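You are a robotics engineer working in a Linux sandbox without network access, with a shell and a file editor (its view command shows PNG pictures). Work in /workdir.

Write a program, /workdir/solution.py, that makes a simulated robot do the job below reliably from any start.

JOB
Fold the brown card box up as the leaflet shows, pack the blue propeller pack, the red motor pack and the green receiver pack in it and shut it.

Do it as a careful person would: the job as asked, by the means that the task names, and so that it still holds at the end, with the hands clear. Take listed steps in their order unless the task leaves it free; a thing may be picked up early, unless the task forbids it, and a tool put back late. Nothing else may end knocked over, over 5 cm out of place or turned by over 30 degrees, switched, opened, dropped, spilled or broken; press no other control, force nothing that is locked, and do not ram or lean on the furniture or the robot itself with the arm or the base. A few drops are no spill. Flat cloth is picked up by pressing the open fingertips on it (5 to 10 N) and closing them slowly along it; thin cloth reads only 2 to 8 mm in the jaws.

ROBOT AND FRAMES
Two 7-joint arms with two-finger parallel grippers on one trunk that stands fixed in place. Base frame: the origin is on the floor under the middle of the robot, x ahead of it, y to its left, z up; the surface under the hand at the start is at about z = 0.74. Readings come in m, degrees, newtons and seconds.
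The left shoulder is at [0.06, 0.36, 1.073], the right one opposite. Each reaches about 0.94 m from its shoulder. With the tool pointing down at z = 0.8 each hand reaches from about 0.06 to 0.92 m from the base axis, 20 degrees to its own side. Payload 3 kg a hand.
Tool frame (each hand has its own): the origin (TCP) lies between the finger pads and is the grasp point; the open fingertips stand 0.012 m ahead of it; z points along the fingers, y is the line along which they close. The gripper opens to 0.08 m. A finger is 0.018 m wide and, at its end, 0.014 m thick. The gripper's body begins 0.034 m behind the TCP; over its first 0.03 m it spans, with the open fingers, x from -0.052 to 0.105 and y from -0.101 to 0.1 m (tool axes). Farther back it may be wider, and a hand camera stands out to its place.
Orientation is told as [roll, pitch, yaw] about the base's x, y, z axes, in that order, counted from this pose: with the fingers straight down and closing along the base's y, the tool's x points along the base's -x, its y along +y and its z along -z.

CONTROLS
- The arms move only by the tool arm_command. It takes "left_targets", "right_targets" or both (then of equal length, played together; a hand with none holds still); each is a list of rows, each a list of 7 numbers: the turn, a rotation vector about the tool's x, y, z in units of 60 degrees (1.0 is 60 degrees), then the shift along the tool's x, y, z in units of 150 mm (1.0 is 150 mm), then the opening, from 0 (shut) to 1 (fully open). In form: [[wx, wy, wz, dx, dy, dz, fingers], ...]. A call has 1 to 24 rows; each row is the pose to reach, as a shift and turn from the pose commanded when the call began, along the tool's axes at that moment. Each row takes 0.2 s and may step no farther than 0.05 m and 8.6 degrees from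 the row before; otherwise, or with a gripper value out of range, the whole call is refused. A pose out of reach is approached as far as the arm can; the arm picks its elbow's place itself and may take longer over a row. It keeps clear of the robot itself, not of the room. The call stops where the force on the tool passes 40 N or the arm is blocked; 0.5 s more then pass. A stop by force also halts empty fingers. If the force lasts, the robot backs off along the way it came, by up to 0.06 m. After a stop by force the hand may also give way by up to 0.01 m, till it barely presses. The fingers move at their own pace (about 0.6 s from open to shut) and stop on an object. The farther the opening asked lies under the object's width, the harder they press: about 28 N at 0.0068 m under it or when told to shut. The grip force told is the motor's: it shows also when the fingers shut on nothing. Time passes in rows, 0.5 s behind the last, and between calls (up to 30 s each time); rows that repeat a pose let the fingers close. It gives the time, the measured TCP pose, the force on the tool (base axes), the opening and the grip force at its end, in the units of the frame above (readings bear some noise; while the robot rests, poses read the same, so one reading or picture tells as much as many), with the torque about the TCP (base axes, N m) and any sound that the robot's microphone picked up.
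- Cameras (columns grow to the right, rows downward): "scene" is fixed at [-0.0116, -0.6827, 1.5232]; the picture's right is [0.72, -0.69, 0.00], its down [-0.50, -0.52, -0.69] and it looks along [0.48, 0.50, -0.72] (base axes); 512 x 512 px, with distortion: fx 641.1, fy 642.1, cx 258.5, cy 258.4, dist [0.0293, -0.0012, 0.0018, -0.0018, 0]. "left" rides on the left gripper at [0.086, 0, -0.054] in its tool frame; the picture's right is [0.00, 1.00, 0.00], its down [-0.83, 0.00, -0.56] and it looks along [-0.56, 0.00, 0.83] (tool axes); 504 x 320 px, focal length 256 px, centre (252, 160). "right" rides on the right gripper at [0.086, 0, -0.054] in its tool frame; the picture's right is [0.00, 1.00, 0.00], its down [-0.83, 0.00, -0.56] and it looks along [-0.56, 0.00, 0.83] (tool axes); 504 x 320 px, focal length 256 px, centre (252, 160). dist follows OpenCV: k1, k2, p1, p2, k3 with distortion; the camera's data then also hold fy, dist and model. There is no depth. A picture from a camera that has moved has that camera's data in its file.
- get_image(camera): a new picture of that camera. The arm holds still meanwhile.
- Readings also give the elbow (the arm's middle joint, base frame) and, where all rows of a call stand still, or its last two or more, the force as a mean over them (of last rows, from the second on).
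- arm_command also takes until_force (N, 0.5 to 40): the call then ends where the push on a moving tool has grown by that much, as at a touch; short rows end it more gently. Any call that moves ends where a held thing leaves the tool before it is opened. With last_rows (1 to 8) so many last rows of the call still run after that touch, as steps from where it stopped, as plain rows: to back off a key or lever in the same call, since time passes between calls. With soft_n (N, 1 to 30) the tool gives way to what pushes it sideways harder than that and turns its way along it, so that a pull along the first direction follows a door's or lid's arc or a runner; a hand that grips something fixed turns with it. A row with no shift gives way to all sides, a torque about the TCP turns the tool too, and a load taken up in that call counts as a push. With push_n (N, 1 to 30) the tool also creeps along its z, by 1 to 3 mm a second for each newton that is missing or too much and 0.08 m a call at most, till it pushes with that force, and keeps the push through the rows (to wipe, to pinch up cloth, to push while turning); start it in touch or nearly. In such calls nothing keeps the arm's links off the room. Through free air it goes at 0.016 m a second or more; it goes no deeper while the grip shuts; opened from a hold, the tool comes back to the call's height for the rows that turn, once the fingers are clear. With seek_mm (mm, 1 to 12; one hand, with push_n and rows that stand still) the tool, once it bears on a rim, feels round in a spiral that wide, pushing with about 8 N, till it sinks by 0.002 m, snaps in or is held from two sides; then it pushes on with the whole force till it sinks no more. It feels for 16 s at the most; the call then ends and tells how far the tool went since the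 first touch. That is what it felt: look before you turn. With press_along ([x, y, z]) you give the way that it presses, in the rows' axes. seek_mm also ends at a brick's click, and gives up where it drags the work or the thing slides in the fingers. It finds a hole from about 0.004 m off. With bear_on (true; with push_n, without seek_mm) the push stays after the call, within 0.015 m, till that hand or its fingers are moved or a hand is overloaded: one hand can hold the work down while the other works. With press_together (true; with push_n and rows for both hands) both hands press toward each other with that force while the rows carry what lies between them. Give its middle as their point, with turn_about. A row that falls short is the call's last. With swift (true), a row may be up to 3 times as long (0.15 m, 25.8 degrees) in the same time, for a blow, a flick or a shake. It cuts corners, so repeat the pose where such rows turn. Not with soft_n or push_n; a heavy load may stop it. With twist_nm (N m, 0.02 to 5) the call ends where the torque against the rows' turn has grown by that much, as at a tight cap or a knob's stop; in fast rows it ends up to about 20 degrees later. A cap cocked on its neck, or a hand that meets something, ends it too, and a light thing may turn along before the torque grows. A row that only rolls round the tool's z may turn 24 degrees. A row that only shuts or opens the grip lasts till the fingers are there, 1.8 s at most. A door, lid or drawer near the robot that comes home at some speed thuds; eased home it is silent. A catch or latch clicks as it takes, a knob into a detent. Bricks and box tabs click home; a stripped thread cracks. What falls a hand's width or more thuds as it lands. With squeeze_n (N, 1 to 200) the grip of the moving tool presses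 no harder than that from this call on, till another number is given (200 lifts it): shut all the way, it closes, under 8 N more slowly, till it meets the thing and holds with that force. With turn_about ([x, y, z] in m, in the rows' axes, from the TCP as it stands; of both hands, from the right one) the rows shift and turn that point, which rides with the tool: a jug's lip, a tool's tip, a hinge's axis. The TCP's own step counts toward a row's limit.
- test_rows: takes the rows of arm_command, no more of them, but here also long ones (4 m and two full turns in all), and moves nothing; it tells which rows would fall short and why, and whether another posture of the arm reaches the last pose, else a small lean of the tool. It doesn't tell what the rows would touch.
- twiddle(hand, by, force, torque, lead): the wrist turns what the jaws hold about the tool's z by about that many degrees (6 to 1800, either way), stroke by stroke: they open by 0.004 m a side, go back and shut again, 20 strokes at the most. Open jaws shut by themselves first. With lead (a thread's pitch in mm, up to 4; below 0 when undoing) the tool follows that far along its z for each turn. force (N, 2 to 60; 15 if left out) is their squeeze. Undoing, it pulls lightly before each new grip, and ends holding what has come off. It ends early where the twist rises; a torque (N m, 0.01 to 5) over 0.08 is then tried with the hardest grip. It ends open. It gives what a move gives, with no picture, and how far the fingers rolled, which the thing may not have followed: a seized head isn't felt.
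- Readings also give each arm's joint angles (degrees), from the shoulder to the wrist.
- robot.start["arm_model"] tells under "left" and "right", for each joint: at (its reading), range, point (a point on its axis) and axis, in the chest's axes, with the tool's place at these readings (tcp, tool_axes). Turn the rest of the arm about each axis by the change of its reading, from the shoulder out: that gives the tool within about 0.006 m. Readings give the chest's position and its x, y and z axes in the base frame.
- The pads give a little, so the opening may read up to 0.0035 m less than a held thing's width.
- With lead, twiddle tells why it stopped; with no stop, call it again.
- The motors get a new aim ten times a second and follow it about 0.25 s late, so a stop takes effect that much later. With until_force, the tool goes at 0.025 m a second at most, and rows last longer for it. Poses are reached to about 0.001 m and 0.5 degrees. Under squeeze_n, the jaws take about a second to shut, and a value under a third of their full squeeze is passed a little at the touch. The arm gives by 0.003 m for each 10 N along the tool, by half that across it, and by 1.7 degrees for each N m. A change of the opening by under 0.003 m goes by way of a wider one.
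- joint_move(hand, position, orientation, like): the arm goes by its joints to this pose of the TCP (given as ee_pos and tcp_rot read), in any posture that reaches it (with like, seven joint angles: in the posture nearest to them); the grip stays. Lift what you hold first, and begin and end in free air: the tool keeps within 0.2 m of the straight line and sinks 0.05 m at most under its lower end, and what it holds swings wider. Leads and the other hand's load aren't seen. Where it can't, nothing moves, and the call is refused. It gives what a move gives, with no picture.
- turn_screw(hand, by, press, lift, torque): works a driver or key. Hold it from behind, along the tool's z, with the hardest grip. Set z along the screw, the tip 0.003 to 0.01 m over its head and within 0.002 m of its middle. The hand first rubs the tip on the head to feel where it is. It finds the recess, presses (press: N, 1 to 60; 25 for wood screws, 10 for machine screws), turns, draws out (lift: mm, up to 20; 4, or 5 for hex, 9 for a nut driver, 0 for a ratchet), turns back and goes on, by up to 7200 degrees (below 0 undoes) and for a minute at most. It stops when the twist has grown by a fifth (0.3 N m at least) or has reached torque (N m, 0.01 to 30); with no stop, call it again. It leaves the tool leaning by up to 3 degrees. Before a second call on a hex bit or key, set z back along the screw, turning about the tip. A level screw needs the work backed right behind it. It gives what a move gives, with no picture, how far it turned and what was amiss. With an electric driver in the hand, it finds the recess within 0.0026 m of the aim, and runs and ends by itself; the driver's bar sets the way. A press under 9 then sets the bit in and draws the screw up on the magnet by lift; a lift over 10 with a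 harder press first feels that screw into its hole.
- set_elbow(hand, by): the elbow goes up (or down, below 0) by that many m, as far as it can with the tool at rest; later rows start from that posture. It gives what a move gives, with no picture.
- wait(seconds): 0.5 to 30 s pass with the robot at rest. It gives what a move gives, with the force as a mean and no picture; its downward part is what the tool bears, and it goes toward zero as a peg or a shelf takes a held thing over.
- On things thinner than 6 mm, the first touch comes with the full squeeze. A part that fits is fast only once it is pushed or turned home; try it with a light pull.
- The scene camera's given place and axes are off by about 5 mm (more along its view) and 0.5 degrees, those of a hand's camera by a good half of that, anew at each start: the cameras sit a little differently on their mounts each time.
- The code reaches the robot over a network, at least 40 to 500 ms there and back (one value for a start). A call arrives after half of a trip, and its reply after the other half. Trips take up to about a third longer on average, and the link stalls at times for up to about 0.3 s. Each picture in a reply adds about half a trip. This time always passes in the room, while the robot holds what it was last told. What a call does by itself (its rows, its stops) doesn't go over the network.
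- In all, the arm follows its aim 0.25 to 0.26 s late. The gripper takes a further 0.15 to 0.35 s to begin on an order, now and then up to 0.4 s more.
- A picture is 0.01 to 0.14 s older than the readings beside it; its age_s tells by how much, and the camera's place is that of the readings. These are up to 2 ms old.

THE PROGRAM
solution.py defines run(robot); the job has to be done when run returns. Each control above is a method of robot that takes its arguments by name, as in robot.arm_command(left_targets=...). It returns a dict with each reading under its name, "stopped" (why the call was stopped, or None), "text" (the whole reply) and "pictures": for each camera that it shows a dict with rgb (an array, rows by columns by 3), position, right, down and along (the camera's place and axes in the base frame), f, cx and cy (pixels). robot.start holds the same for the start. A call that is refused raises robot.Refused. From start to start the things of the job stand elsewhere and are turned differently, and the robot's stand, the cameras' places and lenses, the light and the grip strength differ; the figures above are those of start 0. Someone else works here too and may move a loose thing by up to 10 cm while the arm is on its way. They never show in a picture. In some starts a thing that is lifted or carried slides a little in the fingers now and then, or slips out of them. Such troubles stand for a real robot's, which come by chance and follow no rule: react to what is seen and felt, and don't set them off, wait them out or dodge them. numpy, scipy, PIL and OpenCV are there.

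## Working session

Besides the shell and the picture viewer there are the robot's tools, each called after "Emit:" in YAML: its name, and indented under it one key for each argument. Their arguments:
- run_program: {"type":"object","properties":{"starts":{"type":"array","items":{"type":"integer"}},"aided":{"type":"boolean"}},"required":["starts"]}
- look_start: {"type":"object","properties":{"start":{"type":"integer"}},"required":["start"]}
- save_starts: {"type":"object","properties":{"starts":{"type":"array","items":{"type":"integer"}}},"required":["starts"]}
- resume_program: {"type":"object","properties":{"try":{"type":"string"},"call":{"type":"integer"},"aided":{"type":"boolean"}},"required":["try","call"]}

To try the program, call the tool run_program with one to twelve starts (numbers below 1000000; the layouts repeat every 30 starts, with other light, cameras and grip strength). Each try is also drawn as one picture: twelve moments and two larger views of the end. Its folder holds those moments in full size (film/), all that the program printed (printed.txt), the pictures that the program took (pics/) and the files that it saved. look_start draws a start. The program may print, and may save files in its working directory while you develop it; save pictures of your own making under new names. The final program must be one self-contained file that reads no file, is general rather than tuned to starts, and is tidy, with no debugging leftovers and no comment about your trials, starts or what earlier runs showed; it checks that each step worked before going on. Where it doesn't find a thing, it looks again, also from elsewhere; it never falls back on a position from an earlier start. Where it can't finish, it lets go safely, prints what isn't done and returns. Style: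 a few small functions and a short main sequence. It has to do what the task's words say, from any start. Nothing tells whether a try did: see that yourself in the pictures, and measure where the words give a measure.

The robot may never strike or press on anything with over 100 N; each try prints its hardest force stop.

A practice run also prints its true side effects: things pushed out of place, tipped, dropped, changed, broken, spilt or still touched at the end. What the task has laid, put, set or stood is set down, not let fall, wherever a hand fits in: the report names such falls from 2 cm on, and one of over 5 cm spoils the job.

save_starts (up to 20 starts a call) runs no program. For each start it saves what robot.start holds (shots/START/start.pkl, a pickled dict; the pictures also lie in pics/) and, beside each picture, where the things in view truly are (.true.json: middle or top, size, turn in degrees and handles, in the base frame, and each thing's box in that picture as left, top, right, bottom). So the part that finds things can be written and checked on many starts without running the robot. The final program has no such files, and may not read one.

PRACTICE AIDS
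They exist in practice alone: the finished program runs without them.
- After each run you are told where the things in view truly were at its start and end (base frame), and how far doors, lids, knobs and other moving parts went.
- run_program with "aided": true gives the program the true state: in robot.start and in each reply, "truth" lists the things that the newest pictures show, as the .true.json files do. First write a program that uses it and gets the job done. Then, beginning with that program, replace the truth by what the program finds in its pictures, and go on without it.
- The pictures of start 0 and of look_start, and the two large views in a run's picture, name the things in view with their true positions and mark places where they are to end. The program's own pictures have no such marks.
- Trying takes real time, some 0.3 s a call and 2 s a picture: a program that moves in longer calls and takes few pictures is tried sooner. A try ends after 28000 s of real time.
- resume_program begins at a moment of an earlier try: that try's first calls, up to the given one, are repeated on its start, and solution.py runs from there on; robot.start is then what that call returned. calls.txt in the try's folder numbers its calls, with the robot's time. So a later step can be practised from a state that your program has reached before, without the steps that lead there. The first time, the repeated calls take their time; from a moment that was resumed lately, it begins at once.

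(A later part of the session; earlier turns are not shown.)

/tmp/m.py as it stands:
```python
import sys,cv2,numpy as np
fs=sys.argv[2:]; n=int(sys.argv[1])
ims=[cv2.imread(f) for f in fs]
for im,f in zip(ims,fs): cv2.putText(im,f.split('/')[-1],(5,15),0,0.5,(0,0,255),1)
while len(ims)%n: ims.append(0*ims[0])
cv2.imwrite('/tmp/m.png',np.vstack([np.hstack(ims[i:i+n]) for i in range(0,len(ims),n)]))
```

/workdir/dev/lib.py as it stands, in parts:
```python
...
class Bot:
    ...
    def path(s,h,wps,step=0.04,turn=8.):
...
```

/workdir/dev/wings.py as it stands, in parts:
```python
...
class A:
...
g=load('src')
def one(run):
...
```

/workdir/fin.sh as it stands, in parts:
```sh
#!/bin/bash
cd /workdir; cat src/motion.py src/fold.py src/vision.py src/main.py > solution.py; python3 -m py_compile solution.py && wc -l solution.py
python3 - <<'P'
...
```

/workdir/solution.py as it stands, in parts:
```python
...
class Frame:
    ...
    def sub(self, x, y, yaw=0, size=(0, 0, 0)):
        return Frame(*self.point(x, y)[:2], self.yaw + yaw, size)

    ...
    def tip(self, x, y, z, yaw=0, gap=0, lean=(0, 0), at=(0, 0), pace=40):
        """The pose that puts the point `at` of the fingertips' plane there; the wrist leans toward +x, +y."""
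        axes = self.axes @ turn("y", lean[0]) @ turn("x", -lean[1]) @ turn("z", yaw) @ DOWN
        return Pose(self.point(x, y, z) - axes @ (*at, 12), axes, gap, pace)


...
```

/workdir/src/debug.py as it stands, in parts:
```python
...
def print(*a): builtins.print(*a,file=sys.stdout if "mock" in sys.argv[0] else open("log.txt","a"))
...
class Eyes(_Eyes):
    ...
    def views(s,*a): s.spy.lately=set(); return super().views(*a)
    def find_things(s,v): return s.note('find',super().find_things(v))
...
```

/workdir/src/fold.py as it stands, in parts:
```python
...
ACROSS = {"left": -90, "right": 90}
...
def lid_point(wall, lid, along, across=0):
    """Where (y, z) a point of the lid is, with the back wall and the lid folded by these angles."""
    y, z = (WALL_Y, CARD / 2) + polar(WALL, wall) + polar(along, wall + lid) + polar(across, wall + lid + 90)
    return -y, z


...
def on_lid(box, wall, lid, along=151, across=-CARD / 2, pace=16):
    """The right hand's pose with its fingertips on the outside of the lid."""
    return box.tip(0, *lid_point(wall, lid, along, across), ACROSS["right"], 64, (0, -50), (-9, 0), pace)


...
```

View /tmp/ends.png

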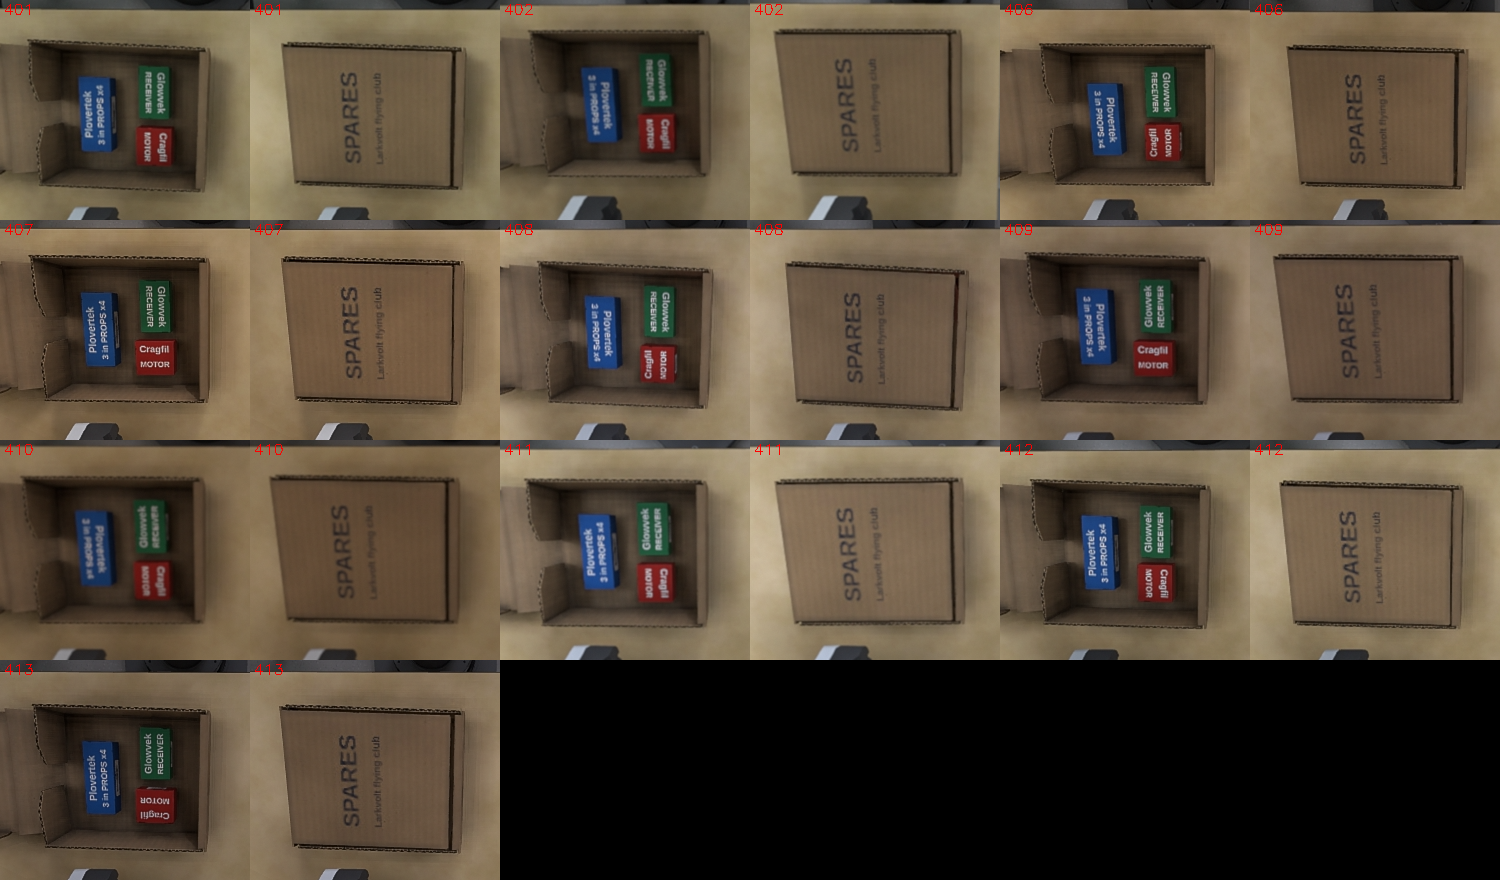

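```bash
cd /workdir; tail -62 runs/156_start411/calls.txt | awk '{printf "%s %s %s; ",$1,$2,substr($4,1,4)}'; echo; python3 - <<'E'
import sys; sys.path.insert(0,'dev')
from wings import *
print(one('runs/156_start411'))
run='runs/156_start407'
fs=[f for f in sorted(glob.glob(run+'/pics/*.png')) if '/000_' not in f]
a=A(fs[:6]); e=g['Eyes'](a); v=e.views(); e.find_things(v); v+=e.views(); v+=e.views(); e.find_things(v); print(e.leaflet.origin)
for i,f in enumerate(fs[6:],6):
    if 'right' in f:
        a.fs=fs[i-1:i+1]; L=g['find_leaflet'](e.views()); print(f[-13:-10],L and L.origin[:2],end='; ')
E
cd runs/156_start411/pics; python3 /tmp/m.py 4 $(ls *.png | tail -8)
```

```text
377 979.6 wait; 378 981.4 arm_; 379 983.1 arm_; 380 983.6 get_; 381 988.8 arm_; 382 989.2 get_; 383 989.9 get_; 384 992.3 arm_; 385 994.6 arm_; 386 995.1 get_; 387 997.1 arm_; 388 1000.5 arm_; 389 1002.7 arm_; 390 1004.3 arm_; 391 1006.8 arm_; 392 1011.0 arm_; 393 1012.8 wait; 394 1014.5 arm_; 395 1016.2 arm_; 396 1016.7 get_; 397 1019.5 arm_; 398 1019.9 get_; 399 1023.3 arm_; 400 1023.7 get_; 401 1024.4 get_; 402 1030.0 arm_; 403 1033.5 arm_; 404 1035.0 arm_; 405 1037.4 arm_; 406 1039.1 wait; 407 1041.1 arm_; 408 1042.9 wait; 409 1045.4 arm_; 410 1047.1 wait; 411 1049.7 arm_; 412 1051.4 wait; 413 1052.7 arm_; 414 1054.3 arm_; 415 1059.8 arm_; 416 1060.3 get_; 417 1060.9 get_; 418 1066.3 arm_; 419 1069.8 arm_; 420 1071.3 arm_; 421 1074.3 arm_; 422 1076.1 wait; 423 1077.8 arm_; 424 1083.5 arm_; 425 1088.9 arm_; 426 1093.6 arm_; 427 1096.8 arm_; 428 1097.2 get_; 429 1100.9 arm_; 430 1104.8 arm_; 431 1108.0 arm_; 432 1111.3 arm_; 433 1115.1 arm_; 434 1118.6 arm_; 435 1121.2 arm_; 436 1126.5 arm_; 437 1127.0 get_; 438 1127.6 get_; 
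156_start411 before 0.97 xy 517.1 -6.3 yaw -0.5 far side=89.4 near side=89.4 back wall=17.1 lid=-0.1 far wing=90.4 near wing=90.2 flap=64.4
156_start411   ajar True xy 515.9 0.5 yaw 0.6 far side=88.7 near side=89.4 back wall=91.8 lid=61.5 far wing=90.4 near wing=90.2 flap=65.9
[ 653. -171.  740.]
019 [ 653. -168.]; 026 [ 653. -168.]; 053 [ 653. -168.]; 083 [ 653. -168.]; 095 [ 653. -168.]; 108 [ 653. -168.]; 119 [ 653. -168.]; 130 [ 653. -168.]; 141 [ 653. -168.]; 152 [ 653. -168.]; 178 [ 653. -168.]; 195 [ 653. -168.]; 204 [ 653. -168.]; 228 [ 653. -168.]; 239 [ 653. -168.]; 258 [ 653. -168.]; 287 [ 653. -168.]; 316 [ 653. -168.]; 334 [ 653. -168.]; 353 [ 653. -165.]; 370 [ 653. -162.]; 386 [ 653. -162.]; 405 [ 657.5 -168. ]; 424 [ 657.5 -168. ]; 444 [ 657.5 -162. ]; 
```

View /tmp/m.png

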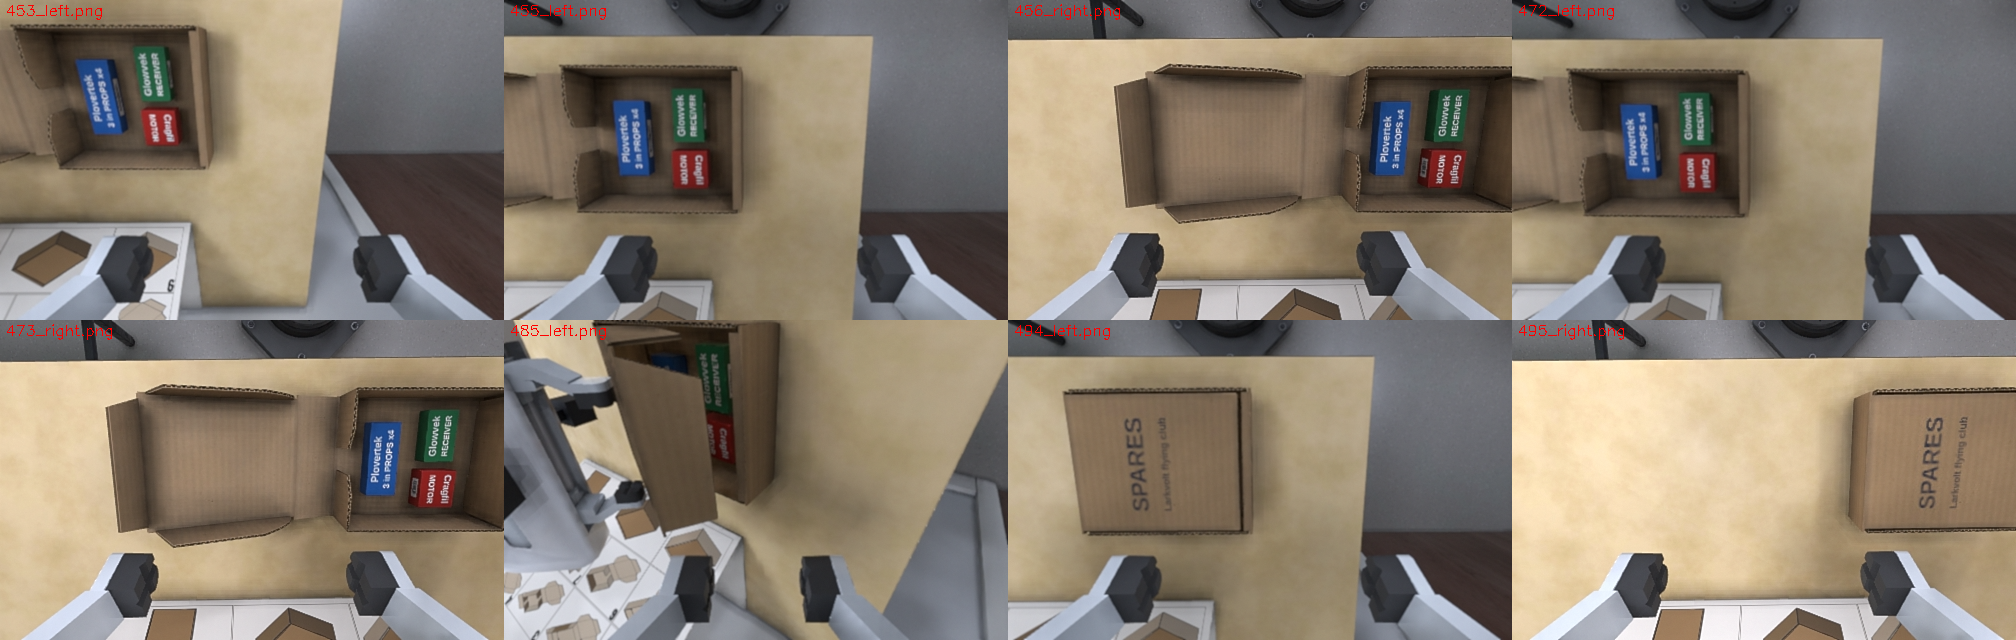

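```bash
cd /workdir; grep -h "passed its limit" runs/146_*/log.txt runs/137_*/log.txt | awk '{print $2}' | sed 's/:.*//' | sort | uniq -c; python3 - <<'E'
import sys; sys.path.insert(0,'dev'); from ed import sub
sub('src/fold.py',[('''    """The right hand's pose with its fingertips on the outside of the lid."""
    return box.tip(0, *lid_point(wall, lid, along, across), ACROSS["right"], 64, (0, -50), (-9, 0), pace)
''','''    """The right hand's pose with its fingertips on the outside of the lid; low down it leans less, to keep its camera off the table."""
    y, z = lid_point(wall, lid, along, across)
    return box.tip(0, y, z, ACROSS["right"], 64, (0, -np.interp(z, (0, 62), (18, 50))), (-9, 0), pace)
''')])
from wings import *
b=g['Frame'](0,0,0)
for s in (5,9,13,17,21):
    p=g['on_lid'](b,s,0); print(s,[round((p.place+p.axes@v)[2]-740) for v in((105,0,-38),(105,0,-34),(0,0,12))])
E
./fin.sh; cp solution.py old/final_157.py; diff old/final_156.py solution.py
```

```text
     11 lift_edge
      1 lift_lid
      1 pin
     12 roll_front
      1 shove_blank
      1 square_blank
      2 travel
      1 trying
5 [10, 7, 14]
9 [9, 5, 27]
13 [7, 4, 40]
17 [7, 4, 52]
21 [17, 15, 66]
1332 solution.py
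unused ['__init__', 'run', '_']
undefined set()
longest line 154 []
534,535c534,536
<     """The right hand's pose with its fingertips on the outside of the lid."""
<     return box.tip(0, *lid_point(wall, lid, along, across), ACROSS["right"], 64, (0, -50), (-9, 0), pace)
---
>     """The right hand's pose with its fingertips on the outside of the lid; low down it leans less, to keep its camera off the table."""
>     y, z = lid_point(wall, lid, along, across)
>     return box.tip(0, y, z, ACROSS["right"], 64, (0, -np.interp(z, (0, 62), (18, 50))), (-9, 0), pace)
```

```bash
cd /workdir; sed -i 's/-np.interp(z, (0, 62), (18, 50))/-np.interp(z, (0, 68), (17, 50))/' src/fold.py; ./fin.sh; cp solution.py old/final_157.py; grep -n "(0, 68)" solution.py
```

```text
1332 solution.py
unused ['_', 'run', '__init__']
undefined set()
longest line 154 []
536:    return box.tip(0, y, z, ACROSS["right"], 64, (0, -np.interp(z, (0, 68), (17, 50))), (-9, 0), pace)
```

Emit:
run_program:
  starts: [441,420,422,423,425,427,429,435,445,448]

```text
start 441: the program ran to its end; ended at 986 s after 416 calls; force stops 2, the hardest at 40 N; side effects: none; picture: runs/157_start441/film.png
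truly, at the start (base frame, m): brown card box middle [0.545, -0.087, 0.741], turned -173.0 degrees; blue propeller pack middle [0.489, 0.167, 0.749], turned 72.0 degrees; brown card box inside top [0.545, -0.089, 0.743], turned -173.0 degrees; red motor pack middle [0.595, 0.175, 0.75], turned -23.0 degrees; green receiver pack middle [0.718, 0.115, 0.748], turned -127.0 degrees; box leaflet middle [0.799, -0.17, 0.873], turned -90.0 degrees; brown card box left back ear middle [0.654, -0.187, 0.741], turned to 0.0 degrees (shut 90.0, open 0.0); brown card box left lid wing middle [0.657, -0.298, 0.741], turned to 0.0 degrees (shut 90.0, open 0.0); brown card box back wall middle [0.558, -0.199, 0.741], turned to -0.0 degrees (shut 90.0, open 0.0); brown card box lid middle [0.57, -0.305, 0.741], turned to 0.0 degrees (shut 90.0, open 0.0); brown card box left side middle [0.641, -0.076, 0.741], turned to -0.0 degrees (shut 90.0, open 0.0); brown card box right back ear middle [0.461, -0.21, 0.741], turned to 0.0 degrees (shut 90.0, open 0.0); brown card box right lid wing middle [0.485, -0.318, 0.741], turned to 0.0 degrees (shut 90.0, open 0.0); brown card box lid flap middle [0.582, -0.406, 0.741], turned to 0.0 degrees (shut 90.0, open 0.0); brown card box right side middle [0.448, -0.099, 0.741], turned to -0.0 degrees (shut 90.0, open 0.0); brown card box left front ear middle [0.628, 0.036, 0.741], turned to -0.0 degrees (shut 90.0, open 0.0)
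truly, at the end (base frame, m): brown card box wall top middle [0.518, 0.089, 0.793], turned to 83.1 degrees (shut 90.0, open 0.0); brown card box lid flap middle [0.518, 0.082, 0.773], turned to 90.8 degrees (shut 90.0, open 0.0); brown card box inner wall middle [0.518, 0.085, 0.768], turned to 96.0 degrees (shut 90.0, open 0.0); brown card box front wall middle [0.518, 0.092, 0.767], turned to 89.5 degrees (shut 90.0, open 0.0); brown card box lid middle [0.517, 0.0, 0.793], turned to 89.4 degrees (shut 90.0, open 0.0); brown card box left side middle [0.589, 0.005, 0.767], turned to 89.2 degrees (shut 90.0, open 0.0); brown card box back wall middle [0.517, -0.081, 0.767], turned to 90.2 degrees (shut 90.0, open 0.0); brown card box right lid wing middle [0.45, 0.004, 0.773], turned to 89.1 degrees (shut 90.0, open 0.0); brown card box right side middle [0.446, 0.005, 0.767], turned to 89.2 degrees (shut 90.0, open 0.0); box leaflet middle [0.799, -0.17, 0.873], turned -90.0 degrees
truly, parts that move: brown card box left back ear turns from 90 (shut) to 0 (open) degrees: 0 at the start, 0 to 165.2 on the way, 89.7 at the end; brown card box left lid wing turns from 90 (shut) to 0 (open) degrees: 0 at the start, 0 to 172 on the way, 90 at the end; brown card box back wall turns from 90 (shut) to 0 (open) degrees: -0 at the start, -0.5 to 90.5 on the way, 90.2 at the end; brown card box lid turns from 90 (shut) to 0 (open) degrees: 0 at the start, -3.3 to 89.4 on the way, 89.4 at the end; brown card box left side turns from 90 (shut) to 0 (open) degrees: -0 at the start, -0 to 127.6 on the way, 89.2 at the end; brown card box right back ear turns from 90 (shut) to 0 (open) degrees: 0 at the start, 0 to 167.1 on the way, 89.7 at the end; brown card box right lid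 wing turns from 90 (shut) to 0 (open) degrees: 0 at the start, 0 to 171.1 on the way, 89.1 at the end; brown card box lid flap turns from 90 (shut) to 0 (open) degrees: 0 at the start, -5.5 to 115 on the way, 90.8 at the end
The box is folded, packed and shut.

start 420: the program ran to its end; ended at 918 s after 393 calls; force stops 0; side effects: none; picture: runs/157_start420/film.png
truly, at the start (base frame, m): brown card box middle [0.48, -0.162, 0.741], turned -178.0 degrees; blue propeller pack middle [0.34, 0.184, 0.749], turned -122.0 degrees; brown card box inside top [0.48, -0.164, 0.743], turned -178.0 degrees; red motor pack middle [0.422, 0.145, 0.75], turned 77.0 degrees; green receiver pack middle [0.606, 0.152, 0.748], turned 20.0 degrees; light switch middle [0.786, 0.21, 1.15], turned to 9.0 degrees (shut -9.0, open 9.0); brown card box right side middle [0.382, -0.166, 0.741], turned to -0.0 degrees (shut 90.0, open 0.0); brown card box front wall middle [0.476, -0.05, 0.741], turned to -0.0 degrees (shut 90.0, open 0.0); brown card box left side middle [0.577, -0.159, 0.741], turned to -0.0 degrees (shut 90.0, open 0.0); box leaflet middle [0.699, -0.17, 0.873], turned -90.0 degrees; brown card box wall top middle [0.475, -0.021, 0.741], turned to -0.0 degrees (shut 90.0, open 0.0); brown card box right front ear middle [0.379, -0.054, 0.741], turned to -0.0 degrees (shut 90.0, open 0.0); brown card box back wall middle [0.484, -0.275, 0.741], turned to -0.0 degrees (shut 90.0, open 0.0); brown card box left front ear middle [0.572, -0.047, 0.741], turned to -0.0 degrees (shut 90.0, open 0.0); brown card box inner wall middle [0.473, 0.007, 0.741], turned to 0.0 degrees (shut 90.0, open 0.0); brown card box right back ear middle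 [0.387, -0.278, 0.741], turned to 0.0 degrees (shut 90.0, open 0.0)
truly, at the end (base frame, m): brown card box wall top middle [0.42, 0.033, 0.793], turned to 80.6 degrees (shut 90.0, open 0.0); brown card box lid flap middle [0.42, 0.026, 0.773], turned to 90.4 degrees (shut 90.0, open 0.0); brown card box inner wall middle [0.42, 0.029, 0.768], turned to 98.5 degrees (shut 90.0, open 0.0); brown card box front wall middle [0.42, 0.036, 0.767], turned to 89.5 degrees (shut 90.0, open 0.0); brown card box lid middle [0.418, -0.056, 0.793], turned to 89.7 degrees (shut 90.0, open 0.0); brown card box left lid wing middle [0.486, -0.053, 0.773], turned to 89.0 degrees (shut 90.0, open 0.0); brown card box back wall middle [0.417, -0.137, 0.767], turned to 89.8 degrees (shut 90.0, open 0.0); brown card box left side middle [0.49, -0.052, 0.767], turned to 89.1 degrees (shut 90.0, open 0.0); brown card box right lid wing middle [0.351, -0.051, 0.773], turned to 90.1 degrees (shut 90.0, open 0.0); brown card box right side middle [0.347, -0.049, 0.767], turned to 89.1 degrees (shut 90.0, open 0.0); box leaflet middle [0.699, -0.17, 0.873], turned -90.0 degrees; bearing carton middle [0.733, 0.038, 1.243], turned -87.0 degrees; label carton middle [0.733, -0.225, 1.249], turned -94.0 degrees; lens carton middle [0.733, -0.141, 1.247], turned -89.0 degrees; lamp strip carton middle [0.733, -0.317, 1.262], turned -87.0 degrees; skid carton middle [0.733, -0.053, 1.255], turned -92.0 degrees
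truly, parts that move: light switch turns from -9 (shut) to 9 (open) degrees: 9 at the start, 9 to 9 on the way, 9 at the end; brown card box right side turns from 90 (shut) to 0 (open) degrees: -0 at the start, -0 to 125.1 on the way, 89.1 at the end; brown card box front wall turns from 90 (shut) to 0 (open) degrees: -0 at the start, -0.3 to 90.2 on the way, 89.5 at the end; brown card box left side turns from 90 (shut) to 0 (open) degrees: -0 at the start, -0 to 123.6 on the way, 89.1 at the end; brown card box wall top turns from 90 (shut) to 0 (open) degrees: -0 at the start, -0.2 to 97 on the way, 80.6 at the end; brown card box right front ear turns from 90 (shut) to 0 (open) degrees: -0 at the start, -0 to 166.3 on the way, 89.6 at the end; brown card box back wall turns from 90 (shut) to 0 (open) degrees: -0 at the start, -0.5 to 90.5 on the way, 89.8 at the end; brown card box left front ear turns from 90 (shut) to 0 (open) degrees: -0 at the start, -0 to 166.7 on the way, 89.6 at the end
The box is folded, packed and shut.

start 422: the program ran to its end; ended at 963 s after 393 calls; force stops 0; side effects: none; picture: runs/157_start422/film.png
truly, at the start (base frame, m): brown card box middle [0.43, 0.003, 0.741], turned 156.0 degrees; blue propeller pack middle [0.381, 0.242, 0.749], turned 68.0 degrees; brown card box inside top [0.429, 0.001, 0.743], turned 156.0 degrees; red motor pack middle [0.475, 0.25, 0.75], turned -87.0 degrees; green receiver pack middle [0.629, 0.213, 0.748], turned -129.0 degrees; brown card box left side middle [0.519, -0.036, 0.741], turned to -0.0 degrees (shut 90.0, open 0.0); box leaflet middle [0.699, -0.07, 0.873], turned -90.0 degrees; brown card box left back ear middle [0.474, -0.139, 0.741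], turned to 0.0 degrees (shut 90.0, open 0.0); brown card box back wall middle [0.385, -0.1, 0.741], turned to -0.0 degrees (shut 90.0, open 0.0); brown card box left front ear middle [0.564, 0.067, 0.741], turned to -0.0 degrees (shut 90.0, open 0.0); brown card box front wall middle [0.475, 0.105, 0.741], turned to -0.0 degrees (shut 90.0, open 0.0); brown card box right side middle [0.341, 0.042, 0.741], turned to -0.0 degrees (shut 90.0, open 0.0); brown card box wall top middle [0.486, 0.132, 0.741], turned to -0.0 degrees (shut 90.0, open 0.0); brown card box right back ear middle [0.296, -0.061, 0.741], turned to 0.0 degrees (shut 90.0, open 0.0); brown card box inner wall middle [0.498, 0.158, 0.741], turned to -0.0 degrees (shut 90.0, open 0.0); brown card box left lid wing middle [0.42, -0.236, 0.741], turned to 0.0 degrees (shut 90.0, open 0.0)
truly, at the end (base frame, m): brown card box middle [0.415, -0.004, 0.741], turned 178.0 degrees; brown card box wall top middle [0.419, 0.08, 0.793], turned to 85.0 degrees (shut 90.0, open 0.0); brown card box lid flap middle [0.418, 0.072, 0.773], turned to 87.7 degrees (shut 90.0, open 0.0); brown card box inner wall middle [0.419, 0.076, 0.768], turned to 94.1 degrees (shut 90.0, open 0.0); brown card box front wall middle [0.419, 0.083, 0.767], turned to 89.5 degrees (shut 90.0, open 0.0); brown card box lid middle [0.415, -0.011, 0.793], turned to 91.9 degrees (shut 90.0, open 0.0); brown card box left lid wing middle [0.482, -0.01, 0.774], turned to 88.3 degrees (shut 90.0, open 0.0); brown card box left side middle [0.487, -0.007, 0.767], turned to 89.2 degrees (shut 90.0, open 0.0); brown card box back wall middle [0.411, -0.091, 0.767], turned to 87.5 degrees (shut 90.0, open 0.0); brown card box right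 lid wing middle [0.348, -0.004, 0.774], turned to 89.1 degrees (shut 90.0, open 0.0); brown card box right side middle [0.343, 0.0, 0.767], turned to 89.2 degrees (shut 90.0, open 0.0); box leaflet middle [0.699, -0.07, 0.873], turned -90.0 degrees
truly, parts that move: brown card box left side turns from 90 (shut) to 0 (open) degrees: -0 at the start, -0 to 127.4 on the way, 89.2 at the end; brown card box left back ear turns from 90 (shut) to 0 (open) degrees: 0 at the start, 0 to 168 on the way, 89.6 at the end; brown card box back wall turns from 90 (shut) to 0 (open) degrees: -0 at the start, -0.6 to 90.5 on the way, 87.5 at the end; brown card box left front ear turns from 90 (shut) to 0 (open) degrees: -0 at the start, -0.1 to 172 on the way, 89.6 at the end; brown card box front wall turns from 90 (shut) to 0 (open) degrees: -0 at the start, -0.3 to 90.5 on the way, 89.5 at the end; brown card box right side turns from 90 (shut) to 0 (open) degrees: -0 at the start, -0.6 to 125.4 on the way, 89.2 at the end; brown card box wall top turns from 90 (shut) to 0 (open) degrees: -0 at the start, -0.1 to 91.9 on the way, 85 at the end; brown card box right back ear turns from 90 (shut) to 0 (open) degrees: 0 at the start, 0 to 168.3 on the way, 89.7 at the end
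While trying to fold the flap to 56 degrees: a move was stopped: stopped in row 6 (right hand): the held thing left the tool; the commanded pose is now the measured one
The box is folded, packed and shut.

start 423: the program ran to its end; ended at 973 s after 397 calls; force stops 0; side effects: none; picture: runs/157_start423/film.png
truly, at the start (base frame, m): brown card box middle [0.489, -0.171, 0.741], turned 156.0 degrees; blue propeller pack middle [0.393, 0.143, 0.749], turned -132.0 degrees; brown card box inside top [0.489, -0.173, 0.743], turned 156.0 degrees; red motor pack middle [0.453, 0.06, 0.75], turned -4.0 degrees; green receiver pack middle [0.548, 0.127, 0.748], turned 104.0 degrees; box leaflet middle [0.749, -0.163, 0.873], turned -90.0 degrees; brown card box left side middle [0.579, -0.21, 0.741], turned to -0.0 degrees (shut 90.0, open 0.0); brown card box left back ear middle [0.534, -0.312, 0.741], turned to 0.0 degrees (shut 90.0, open 0.0); brown card box left front ear middle [0.623, -0.107, 0.741], turned to -0.0 degrees (shut 90.0, open 0.0); brown card box back wall middle [0.445, -0.274, 0.741], turned to -0.0 degrees (shut 90.0, open 0.0); brown card box front wall middle [0.534, -0.068, 0.741], turned to -0.0 degrees (shut 90.0, open 0.0); brown card box wall top middle [0.546, -0.042, 0.741], turned to -0.0 degrees (shut 90.0, open 0.0); brown card box right side middle [0.4, -0.132, 0.741], turned to -0.0 degrees (shut 90.0, open 0.0); brown card box left lid wing middle [0.48, -0.41, 0.741], turned to 0.0 degrees (shut 90.0, open 0.0); brown card box inner wall middle [0.557, -0.016, 0.741], turned to -0.0 degrees (shut 90.0, open 0.0); brown card box right back ear middle [0.356, -0.235, 0.741], turned to 0.0 degrees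 (shut 90.0, open 0.0)
truly, at the end (base frame, m): brown card box wall top middle [0.475, 0.05, 0.793], turned to 83.6 degrees (shut 90.0, open 0.0); brown card box lid flap middle [0.475, 0.043, 0.772], turned to 89.2 degrees (shut 90.0, open 0.0); brown card box inner wall middle [0.475, 0.046, 0.768], turned to 95.5 degrees (shut 90.0, open 0.0); brown card box front wall middle [0.475, 0.054, 0.767], turned to 89.5 degrees (shut 90.0, open 0.0); brown card box lid middle [0.47, -0.039, 0.793], turned to 90.8 degrees (shut 90.0, open 0.0); brown card box left lid wing middle [0.538, -0.039, 0.773], turned to 88.8 degrees (shut 90.0, open 0.0); brown card box back wall middle [0.466, -0.12, 0.767], turned to 89.0 degrees (shut 90.0, open 0.0); brown card box left side middle [0.542, -0.037, 0.767], turned to 89.2 degrees (shut 90.0, open 0.0); brown card box right lid wing middle [0.404, -0.032, 0.773], turned to 89.9 degrees (shut 90.0, open 0.0); brown card box right side middle [0.399, -0.029, 0.767], turned to 89.2 degrees (shut 90.0, open 0.0); box leaflet middle [0.749, -0.163, 0.873], turned -90.0 degrees; lens carton middle [0.783, -0.141, 1.247], turned -89.0 degrees
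truly, parts that move: brown card box left side turns from 90 (shut) to 0 (open) degrees: -0 at the start, -0 to 127.1 on the way, 89.2 at the end; brown card box left back ear turns from 90 (shut) to 0 (open) degrees: 0 at the start, 0 to 166.7 on the way, 89.5 at the end; brown card box left front ear turns from 90 (shut) to 0 (open) degrees: -0 at the start, -0 to 166.9 on the way, 89.6 at the end; brown card box back wall turns from 90 (shut) to 0 (open) degrees: -0 at the start, -0.9 to 90.5 on the way, 89 at the end; brown card box front wall turns from 90 (shut) to 0 (open) degrees: -0 at the start, -0.3 to 90.5 on the way, 89.5 at the end; brown card box wall top turns from 90 (shut) to 0 (open) degrees: -0 at the start, -0.2 to 97.3 on the way, 83.6 at the end; brown card box right side turns from 90 (shut) to 0 (open) degrees: -0 at the start, -0 to 128.3 on the way, 89.2 at the end; brown card box left lid wing turns from 90 (shut) to 0 (open) degrees: 0 at the start, 0 to 170.5 on the way, 88.8 at the end
The box is folded, packed and shut.

start 425: the program ran to its end; ended at 1227 s after 503 calls; force stops 2, the hardest at 40 N; side effects: none; picture: runs/157_start425/film.png
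truly, at the start (base frame, m): brown card box middle [0.473, -0.14, 0.741], turned 179.0 degrees; blue propeller pack middle [0.391, 0.129, 0.749], turned -26.0 degrees; brown card box inside top [0.473, -0.141, 0.743], turned 179.0 degrees; red motor pack middle [0.551, 0.09, 0.75], turned -56.0 degrees; green receiver pack middle [0.579, 0.171, 0.748], turned -29.0 degrees; box leaflet middle [0.699, -0.17, 0.873], turned -90.0 degrees; label carton middle [0.733, -0.225, 1.249], turned -94.0 degrees; lens carton middle [0.733, -0.141, 1.247], turned -89.0 degrees; brown card box back wall middle [0.472, -0.252, 0.741], turned to -0.0 degrees (shut 90.0, open 0.0); brown card box left back ear middle [0.569, -0.252, 0.741], turned to 0.0 degrees (shut 90.0, open 0.0); brown card box left side middle [0.57, -0.141, 0.741], turned to -0.0 degrees (shut 90.0, open 0.0); brown card box right back ear middle [0.375, -0.251, 0.741], turned to 0.0 degrees (shut 90.0, open 0.0); brown card box lid middle [0.471, -0.359, 0.741], turned to 0.0 degrees (shut 90.0, open 0.0); brown card box left lid wing middle [0.558, -0.363, 0.741], turned to 0.0 degrees (shut 90.0, open 0.0); brown card box right side middle [0.376, -0.139, 0.741], turned to -0.0 degrees (shut 90.0, open 0.0); brown card box front wall middle [0.474, -0.027, 0.741], turned to -0.0 degrees (shut 90.0, open 0.0)
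truly, at the end (base frame, m): brown card box middle [0.416, -0.05, 0.741], turned 180.0 degrees; brown card box wall top middle [0.417, 0.033, 0.793], turned to 81.2 degrees (shut 90.0, open 0.0); brown card box lid flap middle [0.416, 0.026, 0.775], turned to 91.5 degrees (shut 90.0, open 0.0); brown card box front wall middle [0.417, 0.037, 0.767], turned to 89.5 degrees (shut 90.0, open 0.0); brown card box lid middle [0.416, -0.055, 0.794], turned to 88.5 degrees (shut 90.0, open 0.0); brown card box left lid wing middle [0.483, -0.052, 0.774], turned to 89.4 degrees (shut 90.0, open 0.0); brown card box left side middle [0.488, -0.051, 0.767], turned to 89.1 degrees (shut 90.0, open 0.0); brown card box back wall middle [0.415, -0.137, 0.767], turned to 90.3 degrees (shut 90.0, open 0.0); brown card box right lid wing middle [0.349, -0.051, 0.774], turned to 91.1 degrees (shut 90.0, open 0.0); brown card box right side middle [0.344, -0.05, 0.767], turned to 89.1 degrees (shut 90.0, open 0.0); box leaflet middle [0.699, -0.17, 0.873], turned -90.0 degrees; label carton middle [0.733, -0.225, 1.249], turned -94.0 degrees; lens carton middle [0.733, -0.141, 1.247], turned -89.0 degrees
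truly, parts that move: brown card box back wall turns from 90 (shut) to 0 (open) degrees: -0 at the start, -0.8 to 90.5 on the way, 90.3 at the end; brown card box left back ear turns from 90 (shut) to 0 (open) degrees: 0 at the start, 0 to 166.8 on the way, 89.8 at the end; brown card box left side turns from 90 (shut) to 0 (open) degrees: -0 at the start, -0 to 126.9 on the way, 89.1 at the end; brown card box right back ear turns from 90 (shut) to 0 (open) degrees: 0 at the start, 0 to 167.2 on the way, 89.8 at the end; brown card box lid turns from 90 (shut) to 0 (open) degrees: 0 at the start, -3.5 to 88.5 on the way, 88.5 at the end; brown card box left lid wing turns from 90 (shut) to 0 (open) degrees: 0 at the start, 0 to 170.3 on the way, 89.4 at the end; brown card box right side turns from 90 (shut) to 0 (open) degrees: -0 at the start, -0 to 128.2 on the way, 89.1 at the end; brown card box front wall turns from 90 (shut) to 0 (open) degrees: -0 at the start, -0.2 to 90.5 on the way, 89.5 at the end
While trying to fold the near side to 19 degrees: the card's edge was not felt
While trying to turn up the flap's edge: a move was stopped: stopped in row 3 (left hand): the arm was blocked (hand on something outside); the commanded pose is now the measured one
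While trying to turn up the flap's edge: a move was stopped: stopped in row 2 (left hand): the arm was blocked (hand on something outside); the commanded pose is now the measured one
The box is folded, packed and shut.

start 427: the program ran to its end; ended at 966 s after 410 calls; force stops 0; side effects: none; picture: runs/157_start427/film.png
truly, at the start (base frame, m): brown card box middle [0.358, -0.147, 0.741], turned -169.0 degrees; blue propeller pack middle [0.345, 0.102, 0.749], turned 32.0 degrees; brown card box inside top [0.358, -0.149, 0.743], turned -169.0 degrees; red motor pack middle [0.434, 0.057, 0.75], turned -14.0 degrees; green receiver pack middle [0.55, 0.115, 0.748], turned -161.0 degrees; box leaflet middle [0.642, -0.232, 0.873], turned -90.0 degrees; brown card box left back ear middle [0.475, -0.238, 0.741], turned to 0.0 degrees (shut 90.0, open 0.0); brown card box left side middle [0.453, -0.128, 0.741], turned to -0.0 degrees (shut 90.0, open 0.0); brown card box back wall middle [0.38, -0.257, 0.741], turned to -0.0 degrees (shut 90.0, open 0.0); brown card box left lid wing middle [0.487, -0.348, 0.741], turned to 0.0 degrees (shut 90.0, open 0.0); brown card box lid middle [0.401, -0.362, 0.741], turned to 0.0 degrees (shut 90.0, open 0.0); brown card box right back ear middle [0.285, -0.276, 0.741], turned to 0.0 degrees (shut 90.0, open 0.0); label carton middle [0.683, -0.225, 1.249], turned -94.0 degrees; brown card box left front ear middle [0.431, -0.018, 0.741], turned to -0.0 degrees (shut 90.0, open 0.0); lens carton middle [0.683, -0.141, 1.247], turned -89.0 degrees; brown card box right lid wing middle [0.316, -0.382, 0.741], turned to 0.0 degrees (shut 90.0, open 0.0)
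truly, at the end (base frame, m): brown card box middle [0.365, 0.047, 0.741], turned 179.0 degrees; brown card box wall top middle [0.367, 0.13, 0.793], turned to 88.3 degrees (shut 90.0, open 0.0); brown card box lid flap middle [0.367, 0.122, 0.773], turned to 87.5 degrees (shut 90.0, open 0.0); brown card box front wall middle [0.367, 0.133, 0.767], turned to 89.4 degrees (shut 90.0, open 0.0); brown card box inner wall middle [0.367, 0.126, 0.767], turned to 90.9 degrees (shut 90.0, open 0.0); brown card box lid middle [0.365, 0.039, 0.793], turned to 92.1 degrees (shut 90.0, open 0.0); brown card box left lid wing middle [0.432, 0.041, 0.773], turned to 89.5 degrees (shut 90.0, open 0.0); brown card box left side middle [0.437, 0.045, 0.767], turned to 89.2 degrees (shut 90.0, open 0.0); brown card box back wall middle [0.363, -0.041, 0.767], turned to 87.5 degrees (shut 90.0, open 0.0); brown card box right lid wing middle [0.298, 0.044, 0.773], turned to 89.4 degrees (shut 90.0, open 0.0); brown card box right side middle [0.293, 0.048, 0.767], turned to 89.2 degrees (shut 90.0, open 0.0); box leaflet middle [0.642, -0.232, 0.873], turned -90.0 degrees; lens carton middle [0.683, -0.141, 1.247], turned -89.0 degrees; label carton middle [0.683, -0.225, 1.249], turned -94.0 degrees; bearing carton middle [0.683, 0.038, 1.243], turned -87.0 degrees; skid carton middle [0.683, -0.053, 1.255], turned -92.0 degrees
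truly, parts that move: brown card box left back ear turns from 90 (shut) to 0 (open) degrees: 0 at the start, 0 to 167.2 on the way, 89.5 at the end; brown card box left side turns from 90 (shut) to 0 (open) degrees: -0 at the start, -0 to 121.9 on the way, 89.2 at the end; brown card box back wall turns from 90 (shut) to 0 (open) degrees: -0 at the start, -0.6 to 90.5 on the way, 87.5 at the end; brown card box left lid wing turns from 90 (shut) to 0 (open) degrees: 0 at the start, 0 to 172 on the way, 89.5 at the end; brown card box lid turns from 90 (shut) to 0 (open) degrees: 0 at the start, -2.9 to 92.1 on the way, 92.1 at the end; brown card box right back ear turns from 90 (shut) to 0 (open) degrees: 0 at the start, 0 to 167.1 on the way, 89.5 at the end; brown card box left front ear turns from 90 (shut) to 0 (open) degrees: -0 at the start, -0 to 167.1 on the way, 89.6 at the end; brown card box right lid wing turns from 90 (shut) to 0 (open) degrees: 0 at the start, 0 to 172 on the way, 89.4 at the end
While standing back: a move was stopped: out of reach
The box is folded, packed and shut.

start 429: the program ran to its end; ended at 932 s after 433 calls; force stops 1, the hardest at 40 N; side effects: none; picture: runs/157_start429/film.png
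truly, at the start (base frame, m): brown card box middle [0.502, -0.188, 0.741], turned -177.0 degrees; blue propeller pack middle [0.666, 0.072, 0.749], turned 75.0 degrees; brown card box inside top [0.502, -0.19, 0.743], turned -177.0 degrees; red motor pack middle [0.398, 0.06, 0.75], turned 99.0 degrees; green receiver pack middle [0.561, 0.085, 0.748], turned -19.0 degrees; brown card box left side middle [0.599, -0.182, 0.741], turned to -0.0 degrees (shut 90.0, open 0.0); box leaflet middle [0.749, -0.27, 0.873], turned -90.0 degrees; brown card box left back ear middle [0.605, -0.294, 0.741], turned to 0.0 degrees (shut 90.0, open 0.0); brown card box back wall middle [0.508, -0.3, 0.741], turned to -0.0 degrees (shut 90.0, open 0.0); brown card box right side middle [0.405, -0.194, 0.741], turned to -0.0 degrees (shut 90.0, open 0.0); brown card box front wall middle [0.495, -0.076, 0.741], turned to -0.0 degrees (shut 90.0, open 0.0); brown card box left front ear middle [0.592, -0.07, 0.741], turned to -0.0 degrees (shut 90.0, open 0.0); light switch middle [0.836, 0.11, 1.15], turned to 9.0 degrees (shut -9.0, open 9.0); brown card box right back ear middle [0.412, -0.305, 0.741], turned to 0.0 degrees (shut 90.0, open 0.0); brown card box wall top middle [0.494, -0.047, 0.741], turned to -0.0 degrees (shut 90.0, open 0.0); brown card box lid middle [0.515, -0.407, 0.741], turned to 0.0 degrees (shut 90.0, open 0.0)
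truly, at the end (base frame, m): brown card box wall top middle [0.464, 0.052, 0.793], turned to 81.9 degrees (shut 90.0, open 0.0); brown card box lid flap middle [0.464, 0.045, 0.772], turned to 90.6 degrees (shut 90.0, open 0.0); brown card box inner wall middle [0.464, 0.048, 0.768], turned to 97.2 degrees (shut 90.0, open 0.0); brown card box front wall middle [0.464, 0.056, 0.767], turned to 89.5 degrees (shut 90.0, open 0.0); brown card box lid middle [0.463, -0.036, 0.793], turned to 89.6 degrees (shut 90.0, open 0.0); brown card box left lid wing middle [0.53, -0.034, 0.773], turned to 89.3 degrees (shut 90.0, open 0.0); brown card box left side middle [0.535, -0.032, 0.767], turned to 89.2 degrees (shut 90.0, open 0.0); brown card box back wall middle [0.462, -0.118, 0.767], turned to 90.1 degrees (shut 90.0, open 0.0); brown card box right lid wing middle [0.395, -0.032, 0.773], turned to 89.1 degrees (shut 90.0, open 0.0); brown card box right side middle [0.391, -0.03, 0.767], turned to 89.2 degrees (shut 90.0, open 0.0); box leaflet middle [0.749, -0.27, 0.873], turned -90.0 degrees; light switch middle [0.836, 0.11, 1.15], turned to 9.0 degrees (shut -9.0, open 9.0); lens carton middle [0.783, -0.241, 1.247], turned -89.0 degrees; skid carton middle [0.783, -0.153, 1.255], turned -92.0 degrees; label carton middle [0.783, -0.325, 1.249], turned -94.0 degrees
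truly, parts that move: brown card box left side turns from 90 (shut) to 0 (open) degrees: -0 at the start, -0 to 126.4 on the way, 89.2 at the end; brown card box left back ear turns from 90 (shut) to 0 (open) degrees: 0 at the start, 0 to 165.8 on the way, 89.7 at the end; brown card box back wall turns from 90 (shut) to 0 (open) degrees: -0 at the start, -0.4 to 90.5 on the way, 90.1 at the end; brown card box right side turns from 90 (shut) to 0 (open) degrees: -0 at the start, -0 to 124.9 on the way, 89.2 at the end; brown card box front wall turns from 90 (shut) to 0 (open) degrees: -0 at the start, -0.3 to 90.5 on the way, 89.5 at the end; brown card box left front ear turns from 90 (shut) to 0 (open) degrees: -0 at the start, -0 to 165.4 on the way, 89.6 at the end; light switch turns from -9 (shut) to 9 (open) degrees: 9 at the start, 9 to 9 on the way, 9 at the end; brown card box right back ear turns from 90 (shut) to 0 (open) degrees: 0 at the start, 0 to 168.4 on the way, 89.7 at the end
The box is folded, packed and shut.

start 435: the program ran to its end; ended at 1076 s after 445 calls; force stops 1, the hardest at 40 N; side effects: none; picture: runs/157_start435/film.png
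truly, at the start (base frame, m): brown card box middle [0.385, -0.247, 0.741], turned 173.0 degrees; blue propeller pack middle [0.318, 0.078, 0.749], turned 40.0 degrees; brown card box inside top [0.385, -0.249, 0.743], turned 173.0 degrees; red motor pack middle [0.305, -0.019, 0.75], turned 68.0 degrees; green receiver pack middle [0.414, 0.064, 0.748], turned -136.0 degrees; box leaflet middle [0.649, -0.27, 0.873], turned -90.0 degrees; brown card box left side middle [0.482, -0.258, 0.741], turned to -0.0 degrees (shut 90.0, open 0.0); brown card box left back ear middle [0.469, -0.369, 0.741], turned to 0.0 degrees (shut 90.0, open 0.0); brown card box left front ear middle [0.494, -0.146, 0.741], turned to -0.0 degrees (shut 90.0, open 0.0); brown card box back wall middle [0.372, -0.359, 0.741], turned to -0.0 degrees (shut 90.0, open 0.0); brown card box front wall middle [0.398, -0.136, 0.741], turned to -0.0 degrees (shut 90.0, open 0.0); brown card box wall top middle [0.401, -0.107, 0.741], turned to -0.0 degrees (shut 90.0, open 0.0); brown card box right side middle [0.288, -0.236, 0.741], turned to -0.0 degrees (shut 90.0, open 0.0); brown card box inner wall middle [0.404, -0.079, 0.741], turned to 0.0 degrees (shut 90.0, open 0.0); brown card box right back ear middle [0.276, -0.347, 0.741], turned to 0.0 degrees (shut 90.0, open 0.0); brown card box right front ear middle [0.301, -0.124, 0.741], turned to -0.0 degrees (shut 90.0, open 0.0)
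truly, at the end (base frame, m): brown card box middle [0.369, 0.045, 0.741], turned 178.0 degrees; brown card box wall top middle [0.372, 0.128, 0.793], turned to 82.1 degrees (shut 90.0, open 0.0); brown card box lid flap middle [0.371, 0.12, 0.772], turned to 87.9 degrees (shut 90.0, open 0.0); brown card box inner wall middle [0.371, 0.124, 0.768], turned to 97.0 degrees (shut 90.0, open 0.0); brown card box front wall middle [0.372, 0.132, 0.767], turned to 89.5 degrees (shut 90.0, open 0.0); brown card box lid middle [0.369, 0.038, 0.793], turned to 91.9 degrees (shut 90.0, open 0.0); brown card box left lid wing middle [0.436, 0.04, 0.773], turned to 89.6 degrees (shut 90.0, open 0.0); brown card box back wall middle [0.367, -0.043, 0.767], turned to 87.8 degrees (shut 90.0, open 0.0); brown card box left side middle [0.441, 0.043, 0.767], turned to 89.2 degrees (shut 90.0, open 0.0); brown card box right lid wing middle [0.302, 0.043, 0.773], turned to 88.9 degrees (shut 90.0, open 0.0); brown card box right side middle [0.297, 0.047, 0.767], turned to 89.2 degrees (shut 90.0, open 0.0); box leaflet middle [0.649, -0.27, 0.873], turned -90.0 degrees
truly, parts that move: brown card box left side turns from 90 (shut) to 0 (open) degrees: -0 at the start, -0 to 127 on the way, 89.2 at the end; brown card box left back ear turns from 90 (shut) to 0 (open) degrees: 0 at the start, 0 to 167.3 on the way, 89.4 at the end; brown card box left front ear turns from 90 (shut) to 0 (open) degrees: -0 at the start, -0 to 166.1 on the way, 89.6 at the end; brown card box back wall turns from 90 (shut) to 0 (open) degrees: -0 at the start, -1.2 to 90.5 on the way, 87.8 at the end; brown card box front wall turns from 90 (shut) to 0 (open) degrees: -0 at the start, -0.5 to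 90.3 on the way, 89.5 at the end; brown card box wall top turns from 90 (shut) to 0 (open) degrees: -0 at the start, -0.1 to 97.6 on the way, 82.1 at the end; brown card box right side turns from 90 (shut) to 0 (open) degrees: -0 at the start, -0.1 to 126.8 on the way, 89.2 at the end; brown card box inner wall turns from 90 (shut) to 0 (open) degrees: 0 at the start, 0 to 102.5 on the way, 97 at the end
While trying to turn up the flap's edge: a move was stopped: stopped in row 5 (left hand): the arm was blocked (hand on something outside); the commanded pose is now the measured one
The box is folded, packed and shut.

start 445: the program ran to its end; ended at 968 s after 402 calls; force stops 1, the hardest at 40 N; side effects: none; picture: runs/157_start445/film.png
truly, at the start (base frame, m): brown card box middle [0.498, -0.179, 0.741], turned 167.0 degrees; blue propeller pack middle [0.423, 0.072, 0.749], turned -144.0 degrees; brown card box inside top [0.498, -0.181, 0.743], turned 167.0 degrees; red motor pack middle [0.651, 0.061, 0.75], turned -60.0 degrees; green receiver pack middle [0.533, 0.141, 0.748], turned -84.0 degrees; brown card box back wall middle [0.473, -0.288, 0.741], turned to -0.0 degrees (shut 90.0, open 0.0); brown card box left back ear middle [0.568, -0.309, 0.741], turned to 0.0 degrees (shut 90.0, open 0.0); brown card box right back ear middle [0.379, -0.266, 0.741], turned to 0.0 degrees (shut 90.0, open 0.0); brown card box left side middle [0.593, -0.2, 0.741], turned to -0.0 degrees (shut 90.0, open 0.0); brown card box right side middle [0.403, -0.157, 0.741], turned to -0.0 degrees (shut 90.0, open 0.0); box leaflet middle [0.749, -0.22, 0.873], turned -90.0 degrees; brown card box lid middle [0.449, -0.393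, 0.741], turned to 0.0 degrees (shut 90.0, open 0.0); brown card box left lid wing middle [0.533, -0.415, 0.741], turned to 0.0 degrees (shut 90.0, open 0.0); brown card box right lid wing middle [0.364, -0.377, 0.741], turned to 0.0 degrees (shut 90.0, open 0.0); brown card box front wall middle [0.523, -0.069, 0.741], turned to -0.0 degrees (shut 90.0, open 0.0); brown card box inner wall middle [0.536, -0.013, 0.741], turned to 0.0 degrees (shut 90.0, open 0.0)
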